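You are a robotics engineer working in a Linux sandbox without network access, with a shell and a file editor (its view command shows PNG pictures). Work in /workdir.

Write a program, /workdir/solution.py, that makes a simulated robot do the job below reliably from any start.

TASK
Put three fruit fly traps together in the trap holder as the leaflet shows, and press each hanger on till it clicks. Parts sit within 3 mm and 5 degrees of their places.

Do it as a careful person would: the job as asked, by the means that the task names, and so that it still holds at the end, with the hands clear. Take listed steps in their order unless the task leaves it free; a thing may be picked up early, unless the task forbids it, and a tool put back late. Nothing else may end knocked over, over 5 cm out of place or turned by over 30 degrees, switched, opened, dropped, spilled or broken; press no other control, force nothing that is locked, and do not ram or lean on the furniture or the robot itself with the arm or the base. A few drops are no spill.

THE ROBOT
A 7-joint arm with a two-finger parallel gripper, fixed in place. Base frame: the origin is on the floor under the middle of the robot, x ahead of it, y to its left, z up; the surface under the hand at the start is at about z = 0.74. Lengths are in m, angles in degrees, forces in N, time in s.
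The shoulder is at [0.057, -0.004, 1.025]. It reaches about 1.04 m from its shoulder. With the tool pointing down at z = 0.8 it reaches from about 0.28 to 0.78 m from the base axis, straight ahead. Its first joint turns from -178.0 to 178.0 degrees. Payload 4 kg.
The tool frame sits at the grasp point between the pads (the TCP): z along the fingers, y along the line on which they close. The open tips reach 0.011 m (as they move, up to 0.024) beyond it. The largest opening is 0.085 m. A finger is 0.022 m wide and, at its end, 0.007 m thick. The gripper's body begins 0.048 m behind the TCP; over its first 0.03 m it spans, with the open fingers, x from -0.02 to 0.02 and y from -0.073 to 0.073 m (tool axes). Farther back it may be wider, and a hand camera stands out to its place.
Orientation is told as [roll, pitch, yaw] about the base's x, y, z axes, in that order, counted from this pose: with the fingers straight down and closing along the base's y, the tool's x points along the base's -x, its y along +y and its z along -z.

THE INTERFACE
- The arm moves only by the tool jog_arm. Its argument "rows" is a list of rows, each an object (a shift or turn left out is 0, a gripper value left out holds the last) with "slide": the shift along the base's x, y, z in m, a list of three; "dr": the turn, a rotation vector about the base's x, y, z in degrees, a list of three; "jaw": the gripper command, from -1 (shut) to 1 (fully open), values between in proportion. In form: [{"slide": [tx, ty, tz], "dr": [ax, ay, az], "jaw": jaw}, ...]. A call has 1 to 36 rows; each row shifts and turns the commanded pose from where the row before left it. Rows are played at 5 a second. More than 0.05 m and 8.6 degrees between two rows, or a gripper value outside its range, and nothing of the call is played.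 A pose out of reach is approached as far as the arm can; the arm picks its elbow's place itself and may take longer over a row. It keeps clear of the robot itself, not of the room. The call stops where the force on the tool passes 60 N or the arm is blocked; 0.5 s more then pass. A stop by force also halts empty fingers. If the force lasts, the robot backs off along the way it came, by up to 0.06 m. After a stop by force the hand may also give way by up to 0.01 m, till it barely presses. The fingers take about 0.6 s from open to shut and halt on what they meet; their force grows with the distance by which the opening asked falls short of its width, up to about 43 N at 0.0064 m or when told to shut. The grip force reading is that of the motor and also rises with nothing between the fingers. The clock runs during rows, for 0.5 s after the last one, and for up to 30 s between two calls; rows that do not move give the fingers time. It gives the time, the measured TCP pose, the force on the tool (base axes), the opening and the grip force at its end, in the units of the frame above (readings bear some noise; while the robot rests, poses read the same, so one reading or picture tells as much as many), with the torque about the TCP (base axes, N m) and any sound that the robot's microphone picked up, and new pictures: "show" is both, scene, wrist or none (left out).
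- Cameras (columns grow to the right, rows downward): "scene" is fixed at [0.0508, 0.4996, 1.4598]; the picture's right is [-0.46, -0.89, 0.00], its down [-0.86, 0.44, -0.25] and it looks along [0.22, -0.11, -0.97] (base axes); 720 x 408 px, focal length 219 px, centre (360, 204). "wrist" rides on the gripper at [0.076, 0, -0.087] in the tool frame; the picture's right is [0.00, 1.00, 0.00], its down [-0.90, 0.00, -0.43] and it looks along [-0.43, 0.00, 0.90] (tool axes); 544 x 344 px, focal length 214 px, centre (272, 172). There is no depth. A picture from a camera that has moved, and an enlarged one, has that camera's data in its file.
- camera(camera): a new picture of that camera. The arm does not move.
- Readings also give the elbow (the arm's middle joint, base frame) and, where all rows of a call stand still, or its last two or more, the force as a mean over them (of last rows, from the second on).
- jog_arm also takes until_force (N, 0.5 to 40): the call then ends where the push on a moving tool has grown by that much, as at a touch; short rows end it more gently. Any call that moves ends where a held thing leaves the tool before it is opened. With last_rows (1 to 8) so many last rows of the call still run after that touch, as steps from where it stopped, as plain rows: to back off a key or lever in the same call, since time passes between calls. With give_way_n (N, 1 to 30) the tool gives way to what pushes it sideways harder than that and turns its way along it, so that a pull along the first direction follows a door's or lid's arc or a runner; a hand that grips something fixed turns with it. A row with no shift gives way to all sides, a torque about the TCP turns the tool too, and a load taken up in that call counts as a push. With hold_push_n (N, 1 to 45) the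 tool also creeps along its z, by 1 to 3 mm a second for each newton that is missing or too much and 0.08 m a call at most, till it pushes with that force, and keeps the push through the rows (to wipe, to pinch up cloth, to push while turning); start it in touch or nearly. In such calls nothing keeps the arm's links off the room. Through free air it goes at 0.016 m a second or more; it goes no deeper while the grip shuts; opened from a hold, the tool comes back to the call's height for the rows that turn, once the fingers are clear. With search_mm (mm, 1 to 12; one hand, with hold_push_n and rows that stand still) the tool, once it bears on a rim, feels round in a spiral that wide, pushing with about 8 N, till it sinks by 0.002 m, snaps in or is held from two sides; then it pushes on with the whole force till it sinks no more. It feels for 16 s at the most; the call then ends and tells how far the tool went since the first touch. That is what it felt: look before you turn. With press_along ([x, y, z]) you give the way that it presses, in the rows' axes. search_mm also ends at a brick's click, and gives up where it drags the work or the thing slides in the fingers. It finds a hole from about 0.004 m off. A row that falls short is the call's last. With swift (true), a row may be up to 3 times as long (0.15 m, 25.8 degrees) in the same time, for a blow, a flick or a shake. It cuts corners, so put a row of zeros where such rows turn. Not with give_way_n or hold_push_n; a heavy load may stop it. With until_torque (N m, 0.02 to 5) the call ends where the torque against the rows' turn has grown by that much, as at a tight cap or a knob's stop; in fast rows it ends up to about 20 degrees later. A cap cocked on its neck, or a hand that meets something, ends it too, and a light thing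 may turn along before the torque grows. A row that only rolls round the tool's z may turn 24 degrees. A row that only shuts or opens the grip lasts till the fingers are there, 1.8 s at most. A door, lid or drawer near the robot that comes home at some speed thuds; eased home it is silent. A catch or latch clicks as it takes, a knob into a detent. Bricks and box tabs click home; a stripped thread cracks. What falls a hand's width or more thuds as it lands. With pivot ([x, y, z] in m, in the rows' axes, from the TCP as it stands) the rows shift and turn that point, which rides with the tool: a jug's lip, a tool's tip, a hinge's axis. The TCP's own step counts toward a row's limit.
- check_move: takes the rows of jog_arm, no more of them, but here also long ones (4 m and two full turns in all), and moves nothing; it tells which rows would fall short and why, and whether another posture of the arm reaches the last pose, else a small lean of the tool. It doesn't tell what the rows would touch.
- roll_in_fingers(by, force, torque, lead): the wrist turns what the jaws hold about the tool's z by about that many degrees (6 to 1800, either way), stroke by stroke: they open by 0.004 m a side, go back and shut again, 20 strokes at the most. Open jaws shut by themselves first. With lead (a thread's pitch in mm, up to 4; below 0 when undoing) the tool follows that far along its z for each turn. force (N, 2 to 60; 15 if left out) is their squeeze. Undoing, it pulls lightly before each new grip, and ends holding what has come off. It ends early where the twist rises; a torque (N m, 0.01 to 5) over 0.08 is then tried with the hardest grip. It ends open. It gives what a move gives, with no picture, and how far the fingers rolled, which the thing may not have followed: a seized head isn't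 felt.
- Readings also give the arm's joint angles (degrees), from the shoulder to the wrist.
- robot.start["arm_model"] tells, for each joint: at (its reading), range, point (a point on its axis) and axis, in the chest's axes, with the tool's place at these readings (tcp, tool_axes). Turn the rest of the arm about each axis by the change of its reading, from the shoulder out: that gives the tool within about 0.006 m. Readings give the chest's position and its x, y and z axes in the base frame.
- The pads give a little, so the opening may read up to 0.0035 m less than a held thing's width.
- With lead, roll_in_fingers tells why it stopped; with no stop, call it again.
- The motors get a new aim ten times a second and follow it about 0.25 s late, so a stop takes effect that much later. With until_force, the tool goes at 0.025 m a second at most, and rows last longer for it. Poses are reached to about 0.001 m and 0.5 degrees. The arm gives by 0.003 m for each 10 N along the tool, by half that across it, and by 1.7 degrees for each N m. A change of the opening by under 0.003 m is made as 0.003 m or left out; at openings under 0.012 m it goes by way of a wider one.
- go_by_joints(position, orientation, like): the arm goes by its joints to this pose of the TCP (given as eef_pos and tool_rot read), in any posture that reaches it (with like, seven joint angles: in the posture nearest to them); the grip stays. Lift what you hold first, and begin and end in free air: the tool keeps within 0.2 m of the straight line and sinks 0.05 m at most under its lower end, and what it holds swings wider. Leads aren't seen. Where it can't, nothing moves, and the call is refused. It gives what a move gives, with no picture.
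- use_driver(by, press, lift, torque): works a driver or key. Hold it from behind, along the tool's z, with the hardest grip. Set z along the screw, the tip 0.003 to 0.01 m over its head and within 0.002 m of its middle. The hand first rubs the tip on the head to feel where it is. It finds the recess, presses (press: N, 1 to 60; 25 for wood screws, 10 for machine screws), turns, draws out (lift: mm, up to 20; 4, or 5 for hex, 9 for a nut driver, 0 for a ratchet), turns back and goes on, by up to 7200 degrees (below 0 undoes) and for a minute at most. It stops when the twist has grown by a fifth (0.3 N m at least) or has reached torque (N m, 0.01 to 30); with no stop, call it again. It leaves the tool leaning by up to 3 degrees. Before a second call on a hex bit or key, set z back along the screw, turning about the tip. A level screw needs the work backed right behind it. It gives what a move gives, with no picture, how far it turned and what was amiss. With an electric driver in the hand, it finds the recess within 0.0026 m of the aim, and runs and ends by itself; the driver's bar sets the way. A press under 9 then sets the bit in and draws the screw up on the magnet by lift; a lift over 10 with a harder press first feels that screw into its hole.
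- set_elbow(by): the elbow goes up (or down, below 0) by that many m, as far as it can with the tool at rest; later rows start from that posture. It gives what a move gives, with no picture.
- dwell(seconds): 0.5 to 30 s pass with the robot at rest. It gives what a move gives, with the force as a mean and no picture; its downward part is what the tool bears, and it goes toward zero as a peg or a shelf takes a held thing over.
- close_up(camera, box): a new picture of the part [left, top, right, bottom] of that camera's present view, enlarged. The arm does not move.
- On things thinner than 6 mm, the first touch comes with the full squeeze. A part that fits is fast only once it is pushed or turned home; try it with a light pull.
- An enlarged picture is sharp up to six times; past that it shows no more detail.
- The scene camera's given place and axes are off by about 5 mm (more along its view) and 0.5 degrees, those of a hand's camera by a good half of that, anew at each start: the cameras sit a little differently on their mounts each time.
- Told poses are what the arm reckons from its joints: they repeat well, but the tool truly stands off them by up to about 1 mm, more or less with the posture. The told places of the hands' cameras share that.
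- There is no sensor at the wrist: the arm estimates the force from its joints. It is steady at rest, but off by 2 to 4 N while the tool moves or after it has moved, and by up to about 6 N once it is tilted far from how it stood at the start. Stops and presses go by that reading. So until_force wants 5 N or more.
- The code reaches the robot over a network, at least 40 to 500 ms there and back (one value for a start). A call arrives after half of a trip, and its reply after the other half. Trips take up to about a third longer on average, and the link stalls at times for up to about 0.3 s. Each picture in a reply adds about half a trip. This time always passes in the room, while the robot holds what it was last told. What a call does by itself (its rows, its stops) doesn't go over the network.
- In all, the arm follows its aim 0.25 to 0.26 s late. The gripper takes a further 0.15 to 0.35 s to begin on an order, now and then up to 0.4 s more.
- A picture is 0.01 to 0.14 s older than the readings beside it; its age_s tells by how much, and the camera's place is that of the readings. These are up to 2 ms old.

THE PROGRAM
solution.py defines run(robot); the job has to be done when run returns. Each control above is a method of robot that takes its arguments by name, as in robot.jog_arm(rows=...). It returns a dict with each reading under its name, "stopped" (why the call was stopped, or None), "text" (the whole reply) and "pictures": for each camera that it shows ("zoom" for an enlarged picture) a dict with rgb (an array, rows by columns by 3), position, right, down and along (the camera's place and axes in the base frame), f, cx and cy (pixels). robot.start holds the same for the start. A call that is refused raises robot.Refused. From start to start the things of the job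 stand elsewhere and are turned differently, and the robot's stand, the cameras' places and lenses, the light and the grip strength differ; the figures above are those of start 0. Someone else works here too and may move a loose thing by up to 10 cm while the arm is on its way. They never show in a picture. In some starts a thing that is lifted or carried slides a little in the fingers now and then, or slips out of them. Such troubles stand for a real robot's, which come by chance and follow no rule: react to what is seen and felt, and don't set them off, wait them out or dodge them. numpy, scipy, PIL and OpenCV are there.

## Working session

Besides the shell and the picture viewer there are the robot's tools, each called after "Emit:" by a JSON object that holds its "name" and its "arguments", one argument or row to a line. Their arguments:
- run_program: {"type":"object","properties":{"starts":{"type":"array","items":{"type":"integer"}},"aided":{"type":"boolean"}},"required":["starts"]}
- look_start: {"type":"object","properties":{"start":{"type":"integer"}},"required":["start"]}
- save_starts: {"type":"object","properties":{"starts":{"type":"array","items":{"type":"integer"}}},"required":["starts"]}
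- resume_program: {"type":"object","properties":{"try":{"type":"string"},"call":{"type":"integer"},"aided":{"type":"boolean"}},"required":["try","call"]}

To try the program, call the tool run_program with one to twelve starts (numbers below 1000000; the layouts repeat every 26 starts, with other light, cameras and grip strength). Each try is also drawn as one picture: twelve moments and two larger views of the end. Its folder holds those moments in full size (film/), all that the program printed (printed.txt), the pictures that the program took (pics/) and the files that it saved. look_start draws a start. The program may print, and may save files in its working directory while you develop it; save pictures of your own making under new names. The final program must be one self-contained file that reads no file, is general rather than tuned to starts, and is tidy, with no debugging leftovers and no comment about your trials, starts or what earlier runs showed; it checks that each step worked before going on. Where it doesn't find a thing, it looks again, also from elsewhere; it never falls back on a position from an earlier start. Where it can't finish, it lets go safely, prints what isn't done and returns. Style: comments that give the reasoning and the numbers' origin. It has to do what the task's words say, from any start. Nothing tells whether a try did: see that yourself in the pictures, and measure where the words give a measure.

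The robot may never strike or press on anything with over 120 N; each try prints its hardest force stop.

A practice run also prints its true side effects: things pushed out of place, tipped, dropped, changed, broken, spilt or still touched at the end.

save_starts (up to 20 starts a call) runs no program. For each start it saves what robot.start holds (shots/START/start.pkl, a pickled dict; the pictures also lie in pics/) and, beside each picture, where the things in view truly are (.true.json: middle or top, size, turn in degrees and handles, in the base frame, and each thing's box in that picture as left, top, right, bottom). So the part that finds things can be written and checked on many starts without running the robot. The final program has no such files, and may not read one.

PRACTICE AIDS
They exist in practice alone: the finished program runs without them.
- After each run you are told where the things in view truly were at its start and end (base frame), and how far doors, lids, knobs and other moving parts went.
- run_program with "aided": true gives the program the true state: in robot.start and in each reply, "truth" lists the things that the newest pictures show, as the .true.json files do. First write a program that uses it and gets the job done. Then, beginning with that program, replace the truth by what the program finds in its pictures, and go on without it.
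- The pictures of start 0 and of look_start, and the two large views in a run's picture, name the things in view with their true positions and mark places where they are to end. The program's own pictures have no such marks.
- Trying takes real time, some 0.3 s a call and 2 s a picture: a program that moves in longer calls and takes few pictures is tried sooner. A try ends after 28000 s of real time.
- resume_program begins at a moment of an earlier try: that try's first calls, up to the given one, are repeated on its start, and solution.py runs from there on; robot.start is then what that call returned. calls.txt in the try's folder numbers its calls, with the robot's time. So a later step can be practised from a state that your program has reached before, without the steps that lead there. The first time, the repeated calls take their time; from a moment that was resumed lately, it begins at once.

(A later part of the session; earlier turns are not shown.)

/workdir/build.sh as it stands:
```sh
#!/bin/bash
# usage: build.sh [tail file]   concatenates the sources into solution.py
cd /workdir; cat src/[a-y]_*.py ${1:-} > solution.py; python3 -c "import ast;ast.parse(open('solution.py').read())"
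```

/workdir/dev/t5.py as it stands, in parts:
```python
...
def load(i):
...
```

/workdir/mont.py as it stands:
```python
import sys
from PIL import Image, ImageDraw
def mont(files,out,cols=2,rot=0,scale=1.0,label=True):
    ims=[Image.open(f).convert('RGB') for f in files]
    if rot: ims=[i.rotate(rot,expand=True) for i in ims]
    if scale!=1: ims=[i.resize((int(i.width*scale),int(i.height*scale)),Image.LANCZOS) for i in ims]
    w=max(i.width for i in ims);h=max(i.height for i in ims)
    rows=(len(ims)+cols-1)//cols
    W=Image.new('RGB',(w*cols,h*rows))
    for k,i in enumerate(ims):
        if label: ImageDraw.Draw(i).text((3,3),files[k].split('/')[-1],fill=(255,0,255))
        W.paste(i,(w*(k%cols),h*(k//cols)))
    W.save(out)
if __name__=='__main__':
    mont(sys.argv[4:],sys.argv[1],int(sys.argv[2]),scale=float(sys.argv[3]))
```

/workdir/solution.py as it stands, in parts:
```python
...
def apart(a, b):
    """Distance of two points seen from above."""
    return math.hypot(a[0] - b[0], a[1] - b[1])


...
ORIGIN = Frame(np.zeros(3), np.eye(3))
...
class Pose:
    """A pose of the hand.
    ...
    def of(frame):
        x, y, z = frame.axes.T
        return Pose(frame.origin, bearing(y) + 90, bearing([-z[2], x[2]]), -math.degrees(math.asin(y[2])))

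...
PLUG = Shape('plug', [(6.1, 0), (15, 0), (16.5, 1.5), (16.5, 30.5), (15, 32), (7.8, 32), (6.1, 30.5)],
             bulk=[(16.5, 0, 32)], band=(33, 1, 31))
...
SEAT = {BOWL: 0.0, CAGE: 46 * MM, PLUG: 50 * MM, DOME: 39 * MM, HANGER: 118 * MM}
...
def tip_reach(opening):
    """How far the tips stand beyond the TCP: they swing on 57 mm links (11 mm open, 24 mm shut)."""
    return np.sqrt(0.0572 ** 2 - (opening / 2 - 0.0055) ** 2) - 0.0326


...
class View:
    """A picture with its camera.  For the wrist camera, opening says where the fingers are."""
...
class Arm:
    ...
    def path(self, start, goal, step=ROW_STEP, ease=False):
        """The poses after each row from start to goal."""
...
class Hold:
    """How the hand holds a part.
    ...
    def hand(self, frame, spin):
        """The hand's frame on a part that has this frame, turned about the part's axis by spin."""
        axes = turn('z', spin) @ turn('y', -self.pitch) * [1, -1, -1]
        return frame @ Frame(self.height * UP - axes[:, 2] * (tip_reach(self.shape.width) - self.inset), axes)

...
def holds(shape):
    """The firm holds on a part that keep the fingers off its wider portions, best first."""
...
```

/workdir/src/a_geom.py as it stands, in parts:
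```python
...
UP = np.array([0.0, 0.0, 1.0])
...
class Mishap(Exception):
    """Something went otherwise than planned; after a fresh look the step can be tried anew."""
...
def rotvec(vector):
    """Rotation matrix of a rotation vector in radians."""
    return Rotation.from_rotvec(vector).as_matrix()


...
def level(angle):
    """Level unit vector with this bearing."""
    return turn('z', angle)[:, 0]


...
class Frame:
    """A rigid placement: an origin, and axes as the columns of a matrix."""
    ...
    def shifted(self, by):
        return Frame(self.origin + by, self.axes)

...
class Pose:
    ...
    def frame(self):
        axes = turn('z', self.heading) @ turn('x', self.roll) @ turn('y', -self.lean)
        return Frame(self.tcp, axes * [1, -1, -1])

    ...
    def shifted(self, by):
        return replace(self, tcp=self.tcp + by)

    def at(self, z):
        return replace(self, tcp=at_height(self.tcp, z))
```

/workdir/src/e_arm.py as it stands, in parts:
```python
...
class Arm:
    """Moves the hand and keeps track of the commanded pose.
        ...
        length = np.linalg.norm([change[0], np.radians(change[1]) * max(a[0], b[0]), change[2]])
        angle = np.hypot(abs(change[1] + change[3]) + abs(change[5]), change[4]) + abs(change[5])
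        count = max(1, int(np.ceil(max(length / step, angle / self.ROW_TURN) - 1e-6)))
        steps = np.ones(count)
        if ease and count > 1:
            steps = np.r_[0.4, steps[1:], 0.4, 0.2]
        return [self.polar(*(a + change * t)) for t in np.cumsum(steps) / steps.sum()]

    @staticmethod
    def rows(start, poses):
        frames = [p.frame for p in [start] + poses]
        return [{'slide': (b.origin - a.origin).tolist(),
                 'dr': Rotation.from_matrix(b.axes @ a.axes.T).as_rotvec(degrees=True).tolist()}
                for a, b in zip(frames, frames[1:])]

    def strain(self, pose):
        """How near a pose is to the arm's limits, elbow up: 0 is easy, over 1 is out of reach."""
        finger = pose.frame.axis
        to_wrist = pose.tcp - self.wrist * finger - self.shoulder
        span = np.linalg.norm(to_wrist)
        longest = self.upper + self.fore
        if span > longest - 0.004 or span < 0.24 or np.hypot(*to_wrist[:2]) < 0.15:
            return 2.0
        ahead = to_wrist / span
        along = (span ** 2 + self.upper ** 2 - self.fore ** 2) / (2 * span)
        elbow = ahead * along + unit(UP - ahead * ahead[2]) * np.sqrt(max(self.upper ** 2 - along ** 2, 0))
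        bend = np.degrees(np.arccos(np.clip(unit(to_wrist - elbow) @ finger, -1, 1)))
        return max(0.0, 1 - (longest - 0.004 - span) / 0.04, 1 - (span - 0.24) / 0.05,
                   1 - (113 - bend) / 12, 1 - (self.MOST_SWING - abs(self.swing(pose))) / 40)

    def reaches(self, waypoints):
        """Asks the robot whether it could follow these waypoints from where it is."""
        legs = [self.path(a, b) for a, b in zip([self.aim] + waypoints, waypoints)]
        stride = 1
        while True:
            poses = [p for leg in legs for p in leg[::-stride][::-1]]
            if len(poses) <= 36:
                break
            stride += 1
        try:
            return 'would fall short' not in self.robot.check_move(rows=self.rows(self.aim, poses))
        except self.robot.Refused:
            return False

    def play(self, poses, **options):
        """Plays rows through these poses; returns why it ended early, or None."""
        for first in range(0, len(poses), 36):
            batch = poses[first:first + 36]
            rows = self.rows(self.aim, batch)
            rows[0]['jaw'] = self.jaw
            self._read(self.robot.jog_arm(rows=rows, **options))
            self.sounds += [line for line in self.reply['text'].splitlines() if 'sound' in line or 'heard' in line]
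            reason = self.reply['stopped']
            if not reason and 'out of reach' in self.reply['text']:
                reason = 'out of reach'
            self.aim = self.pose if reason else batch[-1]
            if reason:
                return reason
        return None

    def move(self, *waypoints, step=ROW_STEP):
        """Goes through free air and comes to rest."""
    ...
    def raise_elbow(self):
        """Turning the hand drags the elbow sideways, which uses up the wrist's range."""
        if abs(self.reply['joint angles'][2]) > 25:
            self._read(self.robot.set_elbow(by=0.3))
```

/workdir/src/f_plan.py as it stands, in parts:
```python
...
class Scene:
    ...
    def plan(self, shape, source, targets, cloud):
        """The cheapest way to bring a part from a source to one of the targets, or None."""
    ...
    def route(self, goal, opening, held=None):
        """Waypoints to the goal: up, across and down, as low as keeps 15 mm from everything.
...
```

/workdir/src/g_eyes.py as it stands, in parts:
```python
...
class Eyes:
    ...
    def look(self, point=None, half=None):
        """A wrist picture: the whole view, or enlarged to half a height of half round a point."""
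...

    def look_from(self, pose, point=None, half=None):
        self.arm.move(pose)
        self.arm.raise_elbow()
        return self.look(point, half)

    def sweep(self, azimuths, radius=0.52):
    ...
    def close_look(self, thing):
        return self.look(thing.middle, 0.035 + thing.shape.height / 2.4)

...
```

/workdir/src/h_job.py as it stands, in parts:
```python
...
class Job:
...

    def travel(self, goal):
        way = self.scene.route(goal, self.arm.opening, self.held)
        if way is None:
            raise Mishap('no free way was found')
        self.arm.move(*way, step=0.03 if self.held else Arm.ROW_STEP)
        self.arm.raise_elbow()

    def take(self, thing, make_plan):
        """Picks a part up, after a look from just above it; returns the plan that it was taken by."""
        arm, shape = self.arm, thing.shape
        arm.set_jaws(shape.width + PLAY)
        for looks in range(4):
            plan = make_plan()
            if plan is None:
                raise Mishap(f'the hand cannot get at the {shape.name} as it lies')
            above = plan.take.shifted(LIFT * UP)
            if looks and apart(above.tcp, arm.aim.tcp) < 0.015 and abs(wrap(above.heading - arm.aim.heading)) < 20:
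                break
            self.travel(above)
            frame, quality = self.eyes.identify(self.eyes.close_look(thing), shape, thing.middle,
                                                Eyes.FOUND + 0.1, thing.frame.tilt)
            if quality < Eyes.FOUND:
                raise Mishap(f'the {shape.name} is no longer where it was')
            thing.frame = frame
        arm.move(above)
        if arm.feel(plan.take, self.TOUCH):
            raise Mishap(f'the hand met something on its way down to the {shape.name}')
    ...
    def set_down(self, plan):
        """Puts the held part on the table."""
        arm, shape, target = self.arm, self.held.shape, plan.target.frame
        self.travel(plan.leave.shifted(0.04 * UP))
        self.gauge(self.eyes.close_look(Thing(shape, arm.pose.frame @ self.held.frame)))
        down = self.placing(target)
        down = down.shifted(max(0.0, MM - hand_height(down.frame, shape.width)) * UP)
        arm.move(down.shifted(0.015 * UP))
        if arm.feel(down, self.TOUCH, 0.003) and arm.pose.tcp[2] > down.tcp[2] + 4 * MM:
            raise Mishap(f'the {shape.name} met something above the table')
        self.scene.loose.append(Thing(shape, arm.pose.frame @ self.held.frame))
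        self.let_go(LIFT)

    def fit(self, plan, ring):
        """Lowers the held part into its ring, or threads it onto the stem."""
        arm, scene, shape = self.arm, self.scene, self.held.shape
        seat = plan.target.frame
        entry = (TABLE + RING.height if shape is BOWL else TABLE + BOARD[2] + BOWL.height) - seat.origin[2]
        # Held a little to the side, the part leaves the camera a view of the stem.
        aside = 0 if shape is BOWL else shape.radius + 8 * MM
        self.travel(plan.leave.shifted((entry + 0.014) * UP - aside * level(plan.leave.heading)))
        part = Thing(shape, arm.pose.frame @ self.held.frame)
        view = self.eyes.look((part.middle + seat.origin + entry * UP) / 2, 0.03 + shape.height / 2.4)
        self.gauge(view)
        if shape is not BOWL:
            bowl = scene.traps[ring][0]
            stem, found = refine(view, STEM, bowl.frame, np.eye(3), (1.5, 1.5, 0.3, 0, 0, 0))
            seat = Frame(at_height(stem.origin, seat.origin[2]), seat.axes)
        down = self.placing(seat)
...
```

```bash
cd /workdir/runs/011_start0 && ls | head -80 | tr '\n' ' '; cut -c1-190 log.txt | head -120; cat texts.txt | head -40
```

```text
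V.pkl calls.txt film film.png log.txt o011.jpg o012.jpg o013.jpg o014.jpg o015.jpg o016.jpg o017.jpg o018.jpg o019.jpg o020.jpg o021.jpg o022.jpg o023.jpg o024.jpg o025.jpg o026.jpg o027.jpg o028.jpg o029.jpg o030.jpg o031.jpg o032.jpg o033.jpg o034.jpg o035.jpg o036.jpg o037.jpg o038.jpg o039.jpg pics printed.txt solution.py texts.txt [41]   v4 identify bowl q0.83 at[270.9 708.2] err[-0.1  3.2  0.6] tilt 0.0/0 yaw 0.0/143.0
[41]   v5 identify bowl q0.81 at[-36.1 728.6] err[-1.1  1.6  0.6] tilt 0.0/0 yaw 0.0/52.0
[41]   v5 identify bowl q0.81 at[ 71.8 619.8] err[-1.2  1.8  0.5] tilt 0.0/0 yaw 0.0/-150.0
[41]   v3 identify dome q0.53 at[581.3 485. ] err[0.3 2.  0.5] tilt 0.0/0 yaw 0.0/172.0
[41]   v2 identify dome q0.48 at[647.3 273.9] err[1.3 1.9 0.4] tilt 0.0/0 yaw 0.0/-178.0
[41]   v1 identify dome q0.49 at[658.   21.6] err[1.  0.6 0.5] tilt 0.0/0 yaw 0.0/99.0
[41]   v4 identify dome q0.44 at[508.4 693.2] err[-95.1 189.6  -4.3] tilt 129.4/0 yaw 42.5/172.0
[41]   v4 identify dome q0.42 at[408.9 737.2] err[-151.2  287.7    2. ] tilt 90.0/0 yaw 58.1/172.0
[41]   v4 identify dome q0.31 at[436.6 592.3] err[-175.2   99.1   -3.6] tilt 124.8/0 yaw 18.3/172.0
[41]   v3 identify cage q0.84 at[508.8 572.3] err[-0.2  2.3  0.5] tilt 0.0/0 yaw 0.0/173.0
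[41]   v4 identify cage q0.79 at[159.2 541.1] err[0.2 2.1 0.5] tilt 0.0/0 yaw 0.0/103.0
[41]   v3 identify cage q0.83 at[293.8 352.5] err[-0.2  0.5  0.5] tilt 0.0/0 yaw 0.0/175.0
[41]   v4 identify plug q0.81 at[155.3 416. ] err[-0.7  1.  -0. ] tilt 0.0/0 yaw 0.0/-20.0
[41]   v3 identify plug q0.80 at[410.8 343.8] err[-0.2  0.8 -0. ] tilt 0.0/0 yaw 0.0/-92.0
[41]   v4 identify plug q0.83 at[399.4 695.3] err[ 0.4  3.3 -0. ] tilt 0.0/0 yaw 0.0/-20.0
[41]   v4 identify plug q0.44 at[372.3 691.9] err[-10.7  -0.8   0.5] tilt 90.0/0 yaw -2.6/-20.0
[41]   v4 identify plug q0.45 at[424.  694.8] err[14.3 14.6  0.5] tilt 90.0/0 yaw 132.1/-20.0
[41]   v2 identify hanger q0.76 at[675.  186.9] err[1.8 1.3 0.5] tilt 90.0/90 yaw -105.1/-16.0
[41]   v4 identify hanger q0.71 at[219.2 379. ] err[-0.3  1.1  0.5] tilt 90.2/90 yaw -13.4/77.0
[41]   v2 identify hanger q0.78 at[553.2 151.6] err[1.  0.3 0.5] tilt 89.6/90 yaw -11.1/-97.0
[41]   v6 identify hanger q0.51 at[-81.1 722. ] err[-301.1  344.2    0.5] tilt 89.8/90 yaw 167.6/77.0
[41]   v3 identify hanger q0.50 at[853.5 600.7] err[149.6 430.2   0.5] tilt 89.9/90 yaw -131.0/-16.0
[41]   v6 identify hanger q0.45 at[-81.6 764.4] err[-307.2  352.1    0.5] tilt 90.5/90 yaw 168.2/77.0
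[41]   v6 identify hanger q0.51 at[-80.2 738.2] err[-297.7  326.6    0.5] tilt 89.7/90 yaw 18.1/77.0
[41]   v5 identify hanger q0.38 at[ 13.3 639.2] err[-192.6  240.4    0.5] tilt 90.1/90 yaw 77.2/77.0
[41]   v3 identify hanger q0.34 at[605.5 539.6] err[-67.9 353.    0.5] tilt 90.2/90 yaw 71.6/-16.0
[41]   v5 identify hanger q0.50 at[226.7 717.6] err[  3.7 322.6   6.5] tilt 0.0/90 yaw 80.8/77.0
[72]   v11 identify dome q0.60 at[646.6 273.5] err[0.6 1.5 0.3] tilt 0.0/0 yaw 0.0/-178.0
[75]   v12 identify hanger q0.76 at[552.3 151.8] err[0.6 0.3 0.5] tilt 89.7/90 yaw 177.2/-97.0
[78]   v13 identify hanger q0.74 at[674.1 186.6] err[1.  0.9 0.5] tilt 90.0/90 yaw 74.8/-16.0
[83]   v14 identify hanger q0.74 at[219.  378.7] err[-0.3  0.8  0.5] tilt 90.0/90 yaw 166.3/77.0
[83] #34 take bowl [-33.7 -15.1] r0.62
[92]   v15 identify bowl q0.79 at[ 71.3 619. ] err[-1.7  1.   0.6] tilt 0.0/0 yaw 0.0/-150.0
[93]   #39 {'until_force': 7.0} n15 stop=None z869.3 F[-0.7 -0.1 -0.5] o23.5 
[101] #41 fit bowl c0.03 p0 h104.5 i0 take(sw-44 l0 r-0) leave(sw-35 l0) tilt0 o10.1 q[ 84  50 -10  58   8  72 -49]
[105]   v16 gauge bowl found 0.75 moved[-0.1  0.4  0.3] err[-0.9  1.   0. ] tilt 0.5/1 yaw -14.4/-165.0
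[107]   #45 {'until_force': 7.0} n6 stop=None z883.5 F[-0.7 -0.2 -1.5] o10.1 
[109]   #46 {'until_force': 7.0} n1 stop=None z881.5 F[ 1.  -0.8 -1.7] o10.1 
[114]   v17 fit bowl found 0.74 moved[-0.6  0.9 -0.1] err[-0.5  1.1 -0.6] tilt 0.0/0 yaw -44.8/-165.0
[114] #49 take bowl [-25.8   5.2] r0.74
[119]   v18 identify bowl q0.76 at[270.1 706.3] err[-0.9  1.3  0.6] tilt 0.0/0 yaw 0.0/143.0
[121]   #54 {'until_force': 7.0} n15 stop=None z866.2 F[ 0.3 -1.  -1.2] o24.0 
[133] #56 fit bowl c0.52 p20 h104.5 i2 take(sw-29 l20 r-0) leave(sw-24 l20) tilt0 o10.1 q[ 77  54  -3  53  16  57 -40]
[139]   v19 gauge bowl found 0.70 moved[-0.6 -0.   0.2] err[-1.7  1.1  0.1] tilt 0.3/0 yaw -14.7/129.0
[141]   #60 {'until_force': 7.0} n6 stop=None z881.7 F[ 0.2 -1.4 -0.4] o10.1 
[143]   #61 {'until_force': 7.0} n1 stop=None z878.5 F[-0.3 -2.3  0.8] o10.1 
[148]   v20 fit bowl found 0.73 moved[-0.6  1.2  0.2] err[-0.9  1.2 -0.3] tilt 0.0/0 yaw -44.8/129.0
[148] #64 take bowl [-49.  -14.9] r0.74
[154]   v21 identify bowl q0.60 at[-36.1 729. ] err[-1.1  2.   0.1] tilt 0.0/0 yaw 0.0/52.0
[156]   #69 {'until_force': 7.0} n15 stop=None z869.0 F[-0.3 -0.7 -0.9] o24.0 
[168] #71 fit bowl c0.51 p20 h113.5 i8 take(sw-22 l20 r-0) leave(sw-12 l20) tilt0 o10.1 q[ 98  53  -9  54  20  56 -36]
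[176]   v22 gauge bowl found 0.49 moved[-1.  -0.5 -1. ] err[ 0.7  1.4 -2.3] tilt 0.4/0 yaw -44.6/8.0
[178]   #75 {'until_force': 7.0} n6 stop=None z885.7 F[-0.1 -3.3 -0.8] o10.1 
[180]   #76 {'until_force': 7.0} n1 stop=None z882.3 F[ 0.5 -1.6 -0.4] o10.1 
[185]   v23 fit bowl found 0.69 moved[-1.2  0.2  0.2] err[-0.8  1.1 -0.3] tilt 0.0/0 yaw -44.8/8.0
[185] #79 take cage [  0.9 -18.4] r0.43
[193]   v24 identify cage q0.88 at[292.6 352.7] err[-1.4  0.7  0.8] tilt 0.0/0 yaw 0.0/175.0
[195]   #84 {'until_force': 7.0} n15 stop=None z778.7 F[ 0.8  0.7 -1.3] o55.7 
[203] #86 fit cage c0.69 p0 h15.5 i0 take(sw-12 l0 r-0) leave(sw-5 l0) tilt0 o41.3 q[ 52  35  -7 110   7  35 -18]
[208]   v25 gauge cage found 0.95 moved[-0.9  0.4  0.7] err[-1.1  1.3  0.3] tilt 0.5/0 yaw 15.1/-169.0
[208]   v25 fit stem found 0.93 moved[-0.5 -0.2  0. ] err[-1.   0.9 -0.5] tilt 0.0/0 yaw -44.8/-165.0
[209]   #90 {'until_force': 7.0} n6 stop=None z911.1 F[ 0.  -0.1  0.7] o41.3 
[211]   #91 {'until_force': 7.0} n19 stop=None z836.9 F[ 0.8 -1.4 -0.4] o41.3 
[220]   v26 fit cage found 0.96 moved[0.1 0.1 0.8] err[-0.9  1.1  1.3] tilt 0.0/0 yaw -44.8/-170.0
[220] #94 take cage [-21.9 -14.5] r0.55
[227]   v27 identify cage q0.87 at[157.9 540. ] err[-1.1  1.   0.7] tilt 0.0/0 yaw 0.0/103.0
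[229]   #99 {'until_force': 7.0} n15 stop=None z778.8 F[ 0.9 -2.2 -1.4] o56.4 
[236] #101 fit cage c0.69 p0 h15.5 i0 take(sw-4 l0 r-0) leave(sw-9 l0) tilt0 o42.0 q[ 72  48 -14  82  13  52 -15]
[242]   v28 gauge cage found 0.96 moved[-0.8  0.5  0.5] err[-0.6  1.1  0.2] tilt 0.1/0 yaw -29.9/73.0
[242]   v28 fit stem found 0.94 moved[0.  0.1 0. ] err[-0.9  1.4 -0.5] tilt 0.0/0 yaw -44.8/129.0
[243]   #105 {'until_force': 7.0} n6 stop=None z913.2 F[ 0.6  1.  -0.7] o42.0 
[245]   #106 {'until_force': 7.0} n19 stop=None z838.4 F[-2.  -0.1 -1.8] o42.0 
[254]   v29 fit cage found 0.95 moved[ 0.3 -0.4  0.9] err[-0.5  1.   1.4] tilt 0.0/0 yaw -44.8/72.0
[254] #109 take cage [ 0.7 12.4] r0.73
[261]   v30 identify cage q0.89 at[507.5 571. ] err[-1.5  1.   0.7] tilt 0.0/0 yaw 0.0/173.0
[264]   #114 {'until_force': 7.0} n15 stop=None z779.3 F[-1.1 -0.7 -0.4] o56.9 
[271] #116 fit cage c0.90 p10 h16.5 i2 take(sw-22 l10 r-0) leave(sw-12 l10) tilt0 o41.5 q[ 53  64  -2  46   6  62 -26]
[276]   v31 gauge cage found 0.96 moved[-0.4  0.9  0.5] err[-1.5  1.8  0.1] tilt 0.3/0 yaw 0.1/172.0
[276]   v31 fit stem found 0.61 moved[-0.1  0.4 -0. ] err[-0.9  1.5 -0.5] tilt 0.0/0 yaw -44.8/8.0
[277]   #120 {'until_force': 7.0} n6 stop=None z914.8 F[ 0.3 -0.8 -0.8] o41.5 
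[279]   #121 {'until_force': 7.0} n19 stop=None z841.1 F[-1.1 -0.4 -1.1] o41.5 
[288]   v32 fit cage found 0.94 moved[-0.   0.1  0.8] err[-1.   1.7  1.3] tilt 0.0/0 yaw -44.8/171.0
[288] #124 take plug [-13.4 -23.6] r0.43
[299]   v33 identify plug q0.89 at[154.8 415.4] err[-1.2  0.4  0.1] tilt 0.0/0 yaw 0.0/-20.0
[300]   #129 {'until_force': 7.0} n15 stop=None z788.1 F[-1.5 -0.7 -0.3] o47.3 
[308] #131 fit plug c0.60 p0 h21.5 i0 take(sw-17 l0 r-0) leave(sw-20 l0) tilt0 o32.4 q[ 68  35 -13 108  12  38 -29]
[313]   v34 gauge plug found 0.96 moved[-0.8  0.6  0.5] err[-0.9  1.7  0.1] tilt 0.1/0 yaw -14.5/-34.0
[313]   v34 fit stem found 0.90 moved[-0.8  0.3  0. ] err[-1.3  1.4  0.5] tilt 0.0/0 yaw -44.8/-165.0
[315]   #135 {'until_force': 7.0} n6 stop=None z923.9 F[ 0.3 -0.5 -1.5] o32.4 
[317]   #136 {'until_force': 7.0} n18 stop=None z854.0 F[ 0.8 -0.8  0.3] o32.4 
[325]   v35 fit plug found 0.84 moved[1.  0.8 0.2] err[-0.3  1.2  0.2] tilt 0.0/0 yaw -44.8/-32.0
[325] #139 take plug [  9.8 -10.7] r0.50
[338]   v36 identify plug q0.90 at[409.4 343.7] err[-1.6  0.7  0.1] tilt 0.0/0 yaw 0.0/-92.0
[341]   #144 {'until_force': 7.0} n15 stop=None z788.9 F[-0.8 -0.7 -0.9] o47.3 
[348] #146 fit plug c0.60 p0 h21.5 i0 take(sw15 l0 r-0) leave(sw6 l0) tilt0 o32.9 q[ 37  41 -11  95  10  45   7]
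[353]   v37 gauge plug found 0.95 moved[-0.8  0.2  1.4] err[-1.3  1.4  0.3] tilt 0.4/0 yaw 0.1/-93.0
[353]   v37 fit stem found 0.81 moved[-0.3  0.2  0. ] err[-1.1  1.4  0.5] tilt 0.0/0 yaw -44.8/129.0
[354]   #150 {'until_force': 7.0} n6 stop=None z924.7 F[-0.5  0.6 -1.1] o32.9 
[356]   #151 {'until_force': 7.0} n18 stop=None z854.6 F[-0.8  0.  -1.9] o32.9 
[365]   v38 fit plug found 0.86 moved[-0.1  0.9  0.3] err[-0.3  1.3  0.3] tilt 0.0/0 yaw -44.8/-93.0
[365] #154 take plug [-15.8  13.4] r0.78
[378]   v39 identify plug q0.88 at[399.7 692.3] err[0.7 0.3 0.1] tilt 0.0/0 yaw 0.0/-20.0
[382]   #159 {'until_force': 7.0} n15 stop=None z791.1 F[ 0.2  0.7 -1.5] o47.5 
[392] #162 survey 
[392]   #163 {} n8 stop=None z995.6 F[ 0.7 -0.2 -3.1] o44.9 
[394] Traceback (most recent call last):
  File "solution.py", line 1304, in persist
    return step(*arguments)
  File "solution.py", line 1369, in add
    return self.fit(self.take(thing, lambda: self.plan_seat(thing, ring)), ring)
                    ~~~~~~~~~^^^^^^^^^^^^^^^^^^^^^^^^^^^^^^^^^^^^^^^^^^^^
  File "solution.py", line 1554, in g
    return f(self, *a, **k)
  File "solution.py", line 1409, in take
    raise Mishap(f'the jaws closed to {arm.opening / MM:.0f} mm on the {shape.name}')
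<run_path>.Mishap: the jaws closed to 25 mm on the plug

During handling of the above exception, another exception occurred:

Traceback (most recent call last):
163 time_s: 394.5
eef_pos: [0.4005, 0.6842, 0.9956]
tool_rot: [-0.2, -20.2, 104.8]
force: [0.7, -0.2, -3.1]
moment: [0.09, 0.02, 0.01]
opening: 0.0449
grip_force: 0.0
joint angles: [57.8, 67.8, 7.7, 2.9, -22.1, 95.0, -135.8]
elbow: [0.2719, 0.327, 1.1829]
out of reach, approached as far as the arm can: row 5 (row 5: joint 4 at its end (1 is at the shoulder); short by 0.042 m and 0.0 degrees)
joints allow a turn about the tool's z of: [40.0, -310.0]
chest position: [-0.0001, 0.0001, 1.0247]
chest axes: [[1.0, 0.0, 0.0], [0.0, 1.0, 0.0], [0.0, 0.0, 1.0]]
```

```bash
cd /tmp && python3 -c "
import sys;sys.path.insert(0,'/workdir')
from solution import *
print(PLUG.width,PLUG.band,tip_reach(PLUG.width),SEAT[PLUG],PLUG.height)
h=Hold(PLUG,0,.0215,0);print(h.hand(ORIGIN,0).origin,h.contact)
for h in holds(PLUG):
    if h.pitch==-20 and h.height>.025: print(h.pitch,h.height,h.inset,h.contact,h.hand(ORIGIN,0).origin)
"; cd /workdir/runs/011_start0; python3 /workdir/mont.py /workdir/m1.png 3 0.75 o016.jpg o025.jpg o031.jpg o034.jpg o035.jpg o039.jpg; ls film; sed -n 155,165p calls.txt
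```

```text
0.033 [np.float64(0.001), np.float64(0.031)] 0.023532343617561527 0.05 0.032
[0. 0. 0.] 0.0095
-20 0.025500000000000016 0.008 0.014 [0. 0. 0.]
-20 0.026500000000000017 0.008 0.013000000000000001 [0. 0. 0.]
-20 0.027500000000000017 0.008 0.012 [0. 0. 0.]
-20 0.02850000000000002 0.008 0.011 [0. 0. 0.]
-20 0.02950000000000002 0.008 0.01 [0. 0. 0.]
-20 0.03050000000000002 0.008 0.009000000000000001 [0. 0. 0.]
-20 0.025500000000000016 0.0015 0.007 [0. 0. 0.]
00_0s.png
01_17s.png
02_39s.png
03_83s.png
04_105s.png
05_131s.png
06_166s.png
07_201s.png
08_242s.png
09_284s.png
10_337s.png
11_395s.png
155 369.6 s jog_arm
156 378.3 s jog_arm
157 378.5 s close_up
158 382.0 s jog_arm
159 385.7 s jog_arm
160 387.8 s jog_arm
161 389.9 s jog_arm
162 391.6 s jog_arm
163 394.5 s jog_arm
```

View /workdir/m1.png

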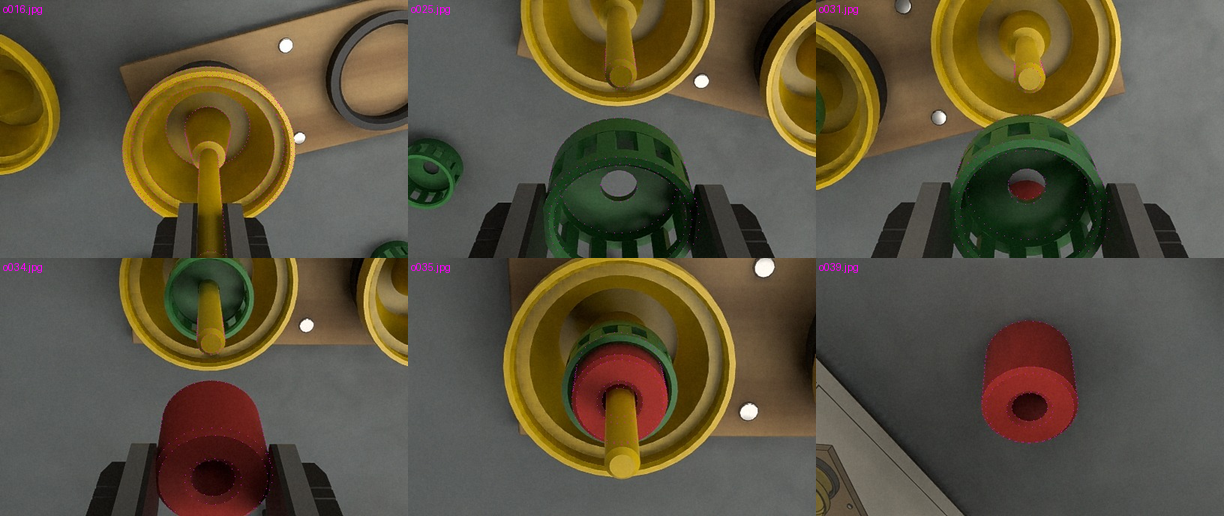

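```bash
cd /workdir && cat > /tmp/q.py <<'E'
import sys,pickle;sys.path.insert(0,'/workdir')
from solution import *
np.set_printoptions(precision=1)
V=pickle.load(open('/workdir/runs/011_start0/V.pkl','rb'))
for p,o,m,T,n in V['views']:
    if n in (24,25,26,33,34,35,36,37,39):
        v=View(p,o,m);P=Pose.of(v.tool);print(n,P.tcp*1e3,round(P.lean,1),[(t['centre'],t['foot_top_z']) for t in T if ('plug' if n>30 else 'cage') in t['name'] and apart(t['centre'],P.tcp)<.02])
E
cd /tmp; python3 /tmp/q.py; grep -n "def path" -A16 /workdir/src/e_arm.py | head -5
```

```text
24 [294.2 353.  838.1] 0.2 [([0.294, 0.352, 0.751], [0.74, 0.763])]
25 [312.9 553.1 932.9] -0.1 [([0.313, 0.552, 0.906], [0.894, 0.917])]
26 [328.  578.1 948.3] 0.4 [([0.328, 0.577, 0.809], [0.798, 0.821])]
33 [155.6 416.  848. ] -0.0 [([0.156, 0.415, 0.756], [0.74, 0.772])]
34 [310.4 560.7 943.1] 0.1 [([0.311, 0.56, 0.911], [0.895, 0.927])]
35 [327.4 577.6 952.2] 0.1 [([0.328, 0.578, 0.818], [0.802, 0.834])]
36 [410.4 343.6 848.7] -0.1 [([0.411, 0.343, 0.756], [0.74, 0.772])]
37 [403.2 468.7 943.6] 0.2 [([0.404, 0.468, 0.911], [0.895, 0.927])]
39 [401.6 687.7 851.3] -20.0 [([0.399, 0.692, 0.756], [0.74, 0.772])]
50:    def path(self, start, goal, step=ROW_STEP, ease=False):
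51-        """The poses after each row from start to goal."""
52-        a, b = (np.array([self.radius(p.tcp), self.azimuth(p.tcp), p.tcp[2], self.swing(p), p.lean, p.roll])
53-                for p in (start, goal))
54-        change = b - a
```

```bash
cd /workdir && cat >> dev/hook.py <<'E'
_play = Arm.play
def play(self, poses, **o):
    r = _play(self, poses, **o)
    d = Rotation.from_matrix(self.pose.frame.axes @ poses[-1].frame.axes.T).as_rotvec(degrees=True)
    print(DBG.get('k'), len(poses), o, r, (self.pose.tcp - poses[-1].tcp) * 1e3, d, f'{self.jaw:.2f}', np.round(self.reply['joint angles']).astype(int), file=open('dev.txt', 'a'))
    return r
Arm.play = play
E
./build.sh dev/hook.py
```

```text
(no output)
```

Emit:
{"name": "run_program", "arguments": {
  "starts": [5],
  "aided": true
}}

```text
start 5: the program ran to its end; ended at 168 s after 66 calls; force stops 0; side effects: none; picture: runs/012_start5/film.png
truly, at the start (base frame, m): trap bowl middle [0.185, 0.713, 0.804], turned 159.0 degrees; lure cage middle [0.225, 0.575, 0.751], turned 172.0 degrees; lure plug middle [0.104, 0.643, 0.756], turned 57.0 degrees; trap dome middle [0.651, 0.232, 0.779], turned 91.0 degrees; trap bowl middle [0.124, 0.428, 0.804], turned 16.0 degrees; lure cage middle [0.359, 0.159, 0.751], turned -16.0 degrees; lure plug middle [0.244, 0.347, 0.756], turned 75.0 degrees; trap dome middle [0.764, 0.119, 0.779], turned -172.0 degrees; trap bowl middle [0.409, 0.552, 0.804], turned -155.0 degrees; lure cage middle [0.6, 0.378, 0.751], turned -103.0 degrees; lure plug middle [0.375, 0.322, 0.756], turned -30.0 degrees; trap dome middle [0.509, 0.158, 0.779], turned 29.0 degrees; trap hanger middle [0.293, 0.408, 0.751], turned -146.0 degrees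; trap hanger middle [0.44, 0.272, 0.751], turned -16.0 degrees; trap hanger middle [0.435, 0.062, 0.751], turned 88.0 degrees
truly, at the end (base frame, m): trap bowl middle [0.263, 0.707, 0.805], turned 157.0 degrees; lure cage middle [0.225, 0.575, 0.751], turned 172.0 degrees; lure plug middle [0.104, 0.643, 0.756], turned 57.0 degrees; trap dome middle [0.651, 0.232, 0.779], turned 91.0 degrees; trap bowl middle [0.329, 0.506, 0.817], turned 1.0 degrees; lure cage middle [0.359, 0.159, 0.751], turned -16.0 degrees; lure plug middle [0.244, 0.347, 0.756], turned 75.0 degrees; trap dome middle [0.764, 0.119, 0.779], turned -172.0 degrees; trap bowl middle [0.417, 0.417, 0.817], turned -155.0 degrees; lure cage middle [0.6, 0.378, 0.751], turned -103.0 degrees; lure plug middle [0.375, 0.322, 0.756], turned -30.0 degrees; trap dome middle [0.509, 0.158, 0.779], turned 29.0 degrees; trap hanger middle [0.293, 0.408, 0.751], turned -146.0 degrees; trap hanger middle [0.44, 0.272, 0.751], turned -16.0 degrees; trap hanger middle [0.435, 0.062, 0.751], turned 88.0 degrees; leaflet middle [0.578, 0.654, 0.873], turned -46.0 degrees
Looking again, since the bowl is no longer where it was.
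 ~~~~~~~~~~~~~~~~^^^^^^^^^^^^^^^^^^^^^^^^^^^^^^^^^^
  File "solution.py", line 1175, in sweep_table
    return self.sweep(self.arm.azimuth(holder.origin) + shift + np.arange(-55, 56, 22), radius)
           ~~~~~~~~~~^^^^^^^^^^^^^^^^^^^^^^^^^^^^^^^^^^^^^^^^^^^^^^^^^^^^^^^^^^^^^^^^^^^^^^^^^^
  File "solution.py", line 1167, in sweep
    arm.move(arm.aim.at(max(arm.aim.tcp[2], self.HIGH)))
    ~~~~~~~~^^^^^^^^^^^^^^^^^^^^^^^^^^^^^^^^^^^^^^^^^^^^
  File "solution.py", line 846, in move
    raise Mishap(f'a free move ended early: {reason}')
<run_path>.Mishap: a free move ended early: out of reach
```

```bash
cd /workdir/runs/012_start5 && cut -c1-130 dev.txt; grep -v identify log.txt | cut -c1-170 | head -24
```

```text
1 2 {} None [-0.1  0.  -0.2] [0. 0. 0.] 1.00 [ 61  17  -2  84   0  79 118]
2 12 {} None [-0.  0.  0.] [-0.1 -0.1  0.2] 1.00 [ 96  30 -16  65   8  86  85]
4 8 {} None [0.  0.2 0.4] [0.1 0.3 0.1] 1.00 [ 77  30 -11  65   5  86  87]
6 8 {} None [ 0.3 -0.1 -0.1] [-0.1  0.   0.1] 1.00 [59 30 -4 64  2 86 90]
8 8 {} None [ 0.6 -0.2  0.3] [0.  0.1 0. ] 1.00 [41 30  4 64 -2 86 92]
10 8 {} None [ 0.3  0.  -0.5] [ 0.1  0.3 -0.1] 1.00 [23 30 12 64 -6 87 95]
12 8 {} None [-0.2 -0.8 -0.5] [ 0.2  0.1 -0.3] 1.00 [  5  30  19  64 -10  87  97]
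14 18 {} None [ 0.1  0.2 -0.8] [-0.2 -0.  -0. ] 1.00 [ 56  40  -7  70   5  70 117]
16 16 {} None [-0.1  0.  -1.3] [-0.   0.3 -0.1] 1.00 [ 48  35  17  70 -10  76  48]
18 11 {} None [ 0.4  0.3 -1.3] [-0.   0.1 -0. ] 1.00 [ 75  40  31  66 -20  80 -26]
21 16 {} None [ 0.3 -0.1 -1.1] [ 0.2  0.  -0. ] 1.00 [ 62  42  43  77 -28  72 -98]
24 10 {} None [ 0.1 -0.1 -0.4] [0.2 0.1 0.1] 1.00 [ 35  17  27 109 -10  56 -73]
27 8 {} None [ 0.4  0.2 -0.9] [ 0.1  0.  -0.2] 1.00 [ 50  27  16  93  -8  61 -76]
29 8 {} None [ 0.1  0.4 -0.4] [ 0.2 -0.2  0.1] 1.00 [ 68  26   7  92  -4  61 -80]
31 5 {} None [ 0.1  0.4 -0.4] [ 0.2 -0.2 -0. ] -0.44 [ 68  26   7  92  -4  61 -80]
32 12 {} None [-0.   0.8 -0.2] [-0.2 -0.   0.1] -0.44 [ 76  24  -7  99   4  57 -55]
34 2 {} None [-0.1  0.7 -0.3] [-0.3 -0.1  0.1] -0.44 [ 76  24  -7  99   4  57 -55]
35 15 {'until_force': 7.0} None [ 0.4 -0.  -0.7] [-0.3 -0.1  0.1] -0.44 [ 78  29  -5 104   3  47 -54]
36 5 {} None [ 0.6  0.1 -0.5] [-0.3 -0.1  0.1] -0.93 [ 78  29  -5 104   3  47 -54]
37 6 {} None [ 0.5 -0.  -0.4] [-0.2 -0.1  0. ] -0.93 [ 78  27  -5 102   3  51 -54]
38 16 {} None [ 0.1 -0.  -0.7] [0.  0.  0.1] -0.93 [ 62  42   0  70   0  67 -47]
40 3 {} None [ 0.4  0.3 -0.9] [0.2 0.1 0. ] -0.93 [ 62  43   0  71   0  66 -47]
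41 6 {'until_force': 7.0} None [ 0.1 -0.1 -0.8] [0.2 0.1 0. ] -0.93 [ 62  44   0  72   0  64 -47]
42 1 {'until_force': 7.0} None [ 0.4  0.1 -0.3] [0.2 0.1 0. ] -0.93 [ 62  44   0  72   0  64 -47]
43 5 {} None [ 0.4  0.1 -0.5] [0.2 0.1 0. ] -0.44 [ 62  44   0  72   0  64 -47]
44 7 {} None [-0.1 -0.1 -0.7] [0.2 0.1 0. ] -0.44 [ 62  40   0  66   0  74 -47]
46 5 {} None [-0.2 -0.1 -0.9] [0.2 0.1 0. ] -0.44 [ 62  40   0  66   0  74 -47]
47 8 {} None [ 0.2 -0.4 -0.8] [-0.   0.1  0.1] -0.44 [ 58  54   0  42   0  84 -42]
49 2 {} None [ 0.1  0.1 -0.7] [0.  0.  0.1] -0.44 [ 58  54   0  42   0  84 -42]
50 15 {'until_force': 7.0} None [ 1.   0.  -0.6] [-0.   0.1  0.1] -0.44 [ 58  56   0  49   0  75 -42]
51 5 {} None [ 0.8  0.1 -0.4] [0.  0.  0.1] -0.93 [ 58  56   0  49   0  75 -42]
52 6 {} None [ 0.3 -0.5 -0.6] [0.  0.  0.1] -0.93 [ 58  55   0  47   0  78 -42]
53 16 {} None [-0.1 -0.3 -1.3] [ 0.2 -0.1  0.1] -0.93 [ 49  39  -1  77   0  64 -34]
55 3 {} None [ 0.  -0.7 -0.5] [-0.1 -0.1 -0. ] -0.93 [ 49  40   0  77   1  63 -35]
56 6 {'until_force': 7.0} None [ 0.5 -0.4 -1. ] [-0.1 -0.  -0. ] -0.93 [ 49  41   0  78   1  62 -35]
57 1 {'until_force': 7.0} None [ 0.5 -0.4 -0.1] [-0.1 -0.  -0. ] -0.93 [ 49  41   0  78   1  61 -35]
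58 5 {} None [ 0.1  0.1 -1. ] [-0.1 -0.  -0. ] -0.44 [ 49  41   0  78   1  61 -35]
59 7 {} None [ 0.3 -0.1 -0.6] [-0.1 -0.  -0. ] -0.44 [ 49  37   0  72   1  71 -35]
61 5 {} None [ 0.3 -0.1 -0.9] [-0.1 -0.  -0. ] -0.44 [ 49  37   0  72   1  71 -35]
62 15 {} None [ 0.1 -0.2 -0.7] [-0.1 -0.2 -0. ] -0.44 [ 77  58 -12  36  12  77  -9]
64 5 {} None [-0.  -0.3 -0.8] [-0.1 -0.2 -0. ] 0.04 [ 77  58 -12  36  12  77  -9]
65 5 {} None [-0.1 -0.4 -0.8] [-0.1 -0.2 -0. ] 0.04 [ 78  58 -11  26  11  86  -8]
66 5 {} out of reach [ -0.3  -0.7 -26.2] [ 0.3 -0.1 -0.1] 0.04 [ 80  64 -10   1  11 104  -5]
[84] #30 take bowl [-21.5 -20. ] r0.43
[97]   #35 {'until_force': 7.0} n15 stop=None z868.2 F[-0.9  1.5 -1.8] o24.5 
[106] #37 fit bowl c0.04 p0 h104.5 i0 take(sw-52 l0 r-0) leave(sw-48 l0) tilt0 o10.1 q[ 78  27  -5 102   3  51 -54]
[110]   v15 gauge bowl found 0.77 moved[ 0.1 -0.4  0.1] err[ 0.4 -0.8 -0.8] tilt 0.3/0 yaw -15.0/1.0
[113]   #41 {'until_force': 7.0} n6 stop=None z882.7 F[-1.8 -0.4  0.6] o10.1 
[115]   #42 {'until_force': 7.0} n1 stop=None z880.2 F[-2.2 -0.6  1.3] o10.1 
[120]   v16 fit bowl found 0.76 moved[ 0.3  0.6 -0.5] err[-0.2  0.2 -1. ] tilt 0.0/0 yaw -45.0/1.0
[120] #45 take bowl [-10.1   8.9] r0.65
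[128]   #50 {'until_force': 7.0} n15 stop=None z868.3 F[-2.4  1.6  0.4] o24.0 
[136] #52 fit bowl c0.03 p0 h104.5 i0 take(sw-43 l0 r-0) leave(sw-35 l0) tilt0 o10.1 q[ 58  55   0  47   0  78 -42]
[141]   v18 gauge bowl found 0.79 moved[0.1 0.1 0. ] err[-0.6 -0.2 -0.2] tilt 0.6/0 yaw 0.0/-155.0
[143]   #56 {'until_force': 7.0} n6 stop=None z882.7 F[-2.3  1.8 -1. ] o10.1 
[146]   #57 {'until_force': 7.0} n1 stop=None z880.6 F[-1.8  1.7  1.1] o10.1 
[151]   v19 fit bowl found 0.77 moved[ 0.3  0.  -0.5] err[ 0.2  0.2 -1. ] tilt 0.0/0 yaw -45.0/-155.0
[151] #60 take bowl [-37.3   4.5] r0.73
[165] #65 survey 
[165]   #66 {} n5 stop=None z1033.8 F[-1.9  0.  -0.9] o43.9 
[167] Traceback (most recent call last):
  File "solution.py", line 1304, in persist
    return step(*arguments)
  File "solution.py", line 1369, in add
    return self.fit(self.take(thing, lambda: self.plan_seat(thing, ring)), ring)
                    ~~~~~~~~~^^^^^^^^^^^^^^^^^^^^^^^^^^^^^^^^^^^^^^^^^^^^
  File "solution.py", line 1554, in g
```

```bash
cd /workdir && python3 - <<'E'
s=open('src/e_arm.py').read()
a=s.index("    @staticmethod\n    def rows");b=s.index("    def strain")
s=s[:a]+'''    @staticmethod
    def rows(start, poses):
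        """Rows through the poses, and the pose they end at: they are rounded so that no remainders add up."""
        rows, frame = [], start.frame
        for pose in poses:
            slide = np.round(pose.tcp - frame.origin, 4)
            dr = np.round(Rotation.from_matrix(pose.frame.axes @ frame.axes.T).as_rotvec(degrees=True), 1)
            frame = Frame(frame.origin + slide, rotvec(np.radians(dr)) @ frame.axes)
            rows.append({'slide': slide.tolist(), 'dr': dr.tolist()})
        return rows, Pose.of(frame)

'''+s[b:]
s=s.replace("rows=self.rows(self.aim, poses))","rows=self.rows(self.aim, poses)[0])")
s=s.replace('''            batch = poses[first:first + 36]
            rows = self.rows(self.aim, batch)
''','''            rows, end = self.rows(self.aim, poses[first:first + 36])
''').replace("self.aim = self.pose if reason else batch[-1]","self.aim = self.pose if reason else end")
open('src/e_arm.py','w').write(s)

s=open('src/g_eyes.py').read()
s=s.replace('''    def look_from(self, pose, point=None, half=None):
        self.arm.move(pose)
        self.arm.raise_elbow()
        return self.look(point, half)
''','''    def travel(self, goal, held=None):
        """Goes to a pose by a free way; before the scene is known, all poses are above the parts."""
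        way = self.scene.route(goal, self.arm.opening, held) if self.scene else [goal]
        if way is None:
            raise Mishap('no free way was found')
        self.arm.move(*way, step=0.03 if held else Arm.ROW_STEP)
        self.arm.raise_elbow()

    def look_from(self, pose, point=None, half=None):
        self.travel(pose)
        return self.look(point, half)
''')
s=s.replace("        arm.move(arm.aim.at(max(arm.aim.tcp[2], self.HIGH)))\n","")
s=s.replace('''        arm.move(pose)
        arm.raise_elbow()
        return self.close_look(thing)''','''        self.travel(pose)
        return self.close_look(thing)''')
open('src/g_eyes.py','w').write(s)
s=open('src/h_job.py').read()
a=s.index("    def travel(self, goal):");b=s.index("    def take(")
s=s[:a]+s[b:]
s=s.replace("self.travel(above)","self.eyes.travel(above)").replace("self.travel(plan.leave.shifted(0.04 * UP))","self.eyes.travel(plan.leave.shifted(0.04 * UP), self.held)").replace("self.travel(plan.leave.shifted((entry + 0.014) * UP - aside * level(plan.leave.heading)))","self.eyes.travel(plan.leave.shifted((entry + 0.014) * UP - aside * level(plan.leave.heading)), self.held)")
open('src/h_job.py','w').write(s)
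E
./build.sh dev/hook.py
```

```text
(no output)
```

Emit:
{"name": "run_program", "arguments": {
  "starts": [0],
  "aided": true
}}

```text
start 0: the program ran to its end; ended at 598 s after 232 calls; force stops 0; side effects: none; picture: runs/013_start0/film.png
truly, at the start (base frame, m): trap bowl middle [0.271, 0.705, 0.804], turned 143.0 degrees; lure cage middle [0.509, 0.57, 0.751], turned 173.0 degrees; lure plug middle [0.156, 0.415, 0.756], turned -20.0 degrees; trap dome middle [0.581, 0.483, 0.779], turned 172.0 degrees; trap bowl middle [-0.035, 0.727, 0.804], turned 52.0 degrees; lure cage middle [0.294, 0.352, 0.751], turned 175.0 degrees; lure plug middle [0.399, 0.692, 0.756], turned -20.0 degrees; trap dome middle [0.657, 0.021, 0.779], turned 99.0 degrees; trap bowl middle [0.073, 0.618, 0.804], turned -150.0 degrees; lure cage middle [0.159, 0.539, 0.751], turned 103.0 degrees; lure plug middle [0.411, 0.343, 0.756], turned -92.0 degrees; trap dome middle [0.646, 0.272, 0.779], turned -178.0 degrees; trap hanger middle [0.55, 0.134, 0.751], turned -97.0 degrees; trap hanger middle [0.223, 0.395, 0.751], turned 77.0 degrees; trap hanger middle [0.69, 0.181, 0.751], turned -16.0 degrees
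truly, at the end (base frame, m): trap bowl middle [0.418, 0.489, 0.816], turned 128.0 degrees; lure cage middle [0.506, 0.4, 0.809], turned 173.0 degrees; lure plug middle [0.329, 0.576, 0.818], turned -34.0 degrees; trap dome middle [0.418, 0.489, 0.83], turned -174.0 degrees; trap bowl middle [0.506, 0.4, 0.816], turned -7.0 degrees; lure cage middle [0.329, 0.577, 0.809], turned -170.0 degrees; lure plug middle [0.506, 0.4, 0.818], turned -34.0 degrees; trap dome middle [0.657, 0.021, 0.779], turned 99.0 degrees; trap bowl middle [0.329, 0.577, 0.816], turned -165.0 degrees; lure cage middle [0.418, 0.489, 0.809], turned 73.0 degrees; lure plug middle [0.419, 0.489, 0.818], turned -93.0 degrees; trap dome middle [0.33, 0.577, 0.83], turned -134.0 degrees; trap hanger middle [0.55, 0.134, 0.751], turned -97.0 degrees; trap hanger middle [0.223, 0.395, 0.751], turned 77.0 degrees; trap hanger middle [0.69, 0.181, 0.751], turned -16.0 degrees; leaflet middle [0.612, 0.705, 0.873], turned -48.0 degrees
Looking again, since no free way was found.
Looking again, since no free way was found.
Traceback (most recent call last):
  File "solution.py", line 1567, in run
    try: _run(Spy(robot))
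         ~~~~^^^^^^^^^^^^
  File "solution.py", line 1493, in run
    Job(robot).do()
    ~~~~~~~~~~~~~^^
  File "solution.py", line 1307, in do
    self.persist(self.add, shape, ring)
    ~~~~~~~~~~~~^^^^^^^^^^^^^^^^^^^^^^^
  File "solution.py", line 1312, in persist
    return step(*arguments)
  File "solution.py", line 1380, in add
    raise Failure(f'the hand cannot get at a {shape.name}')
<run_path>.Failure: the hand cannot get at a dome
```

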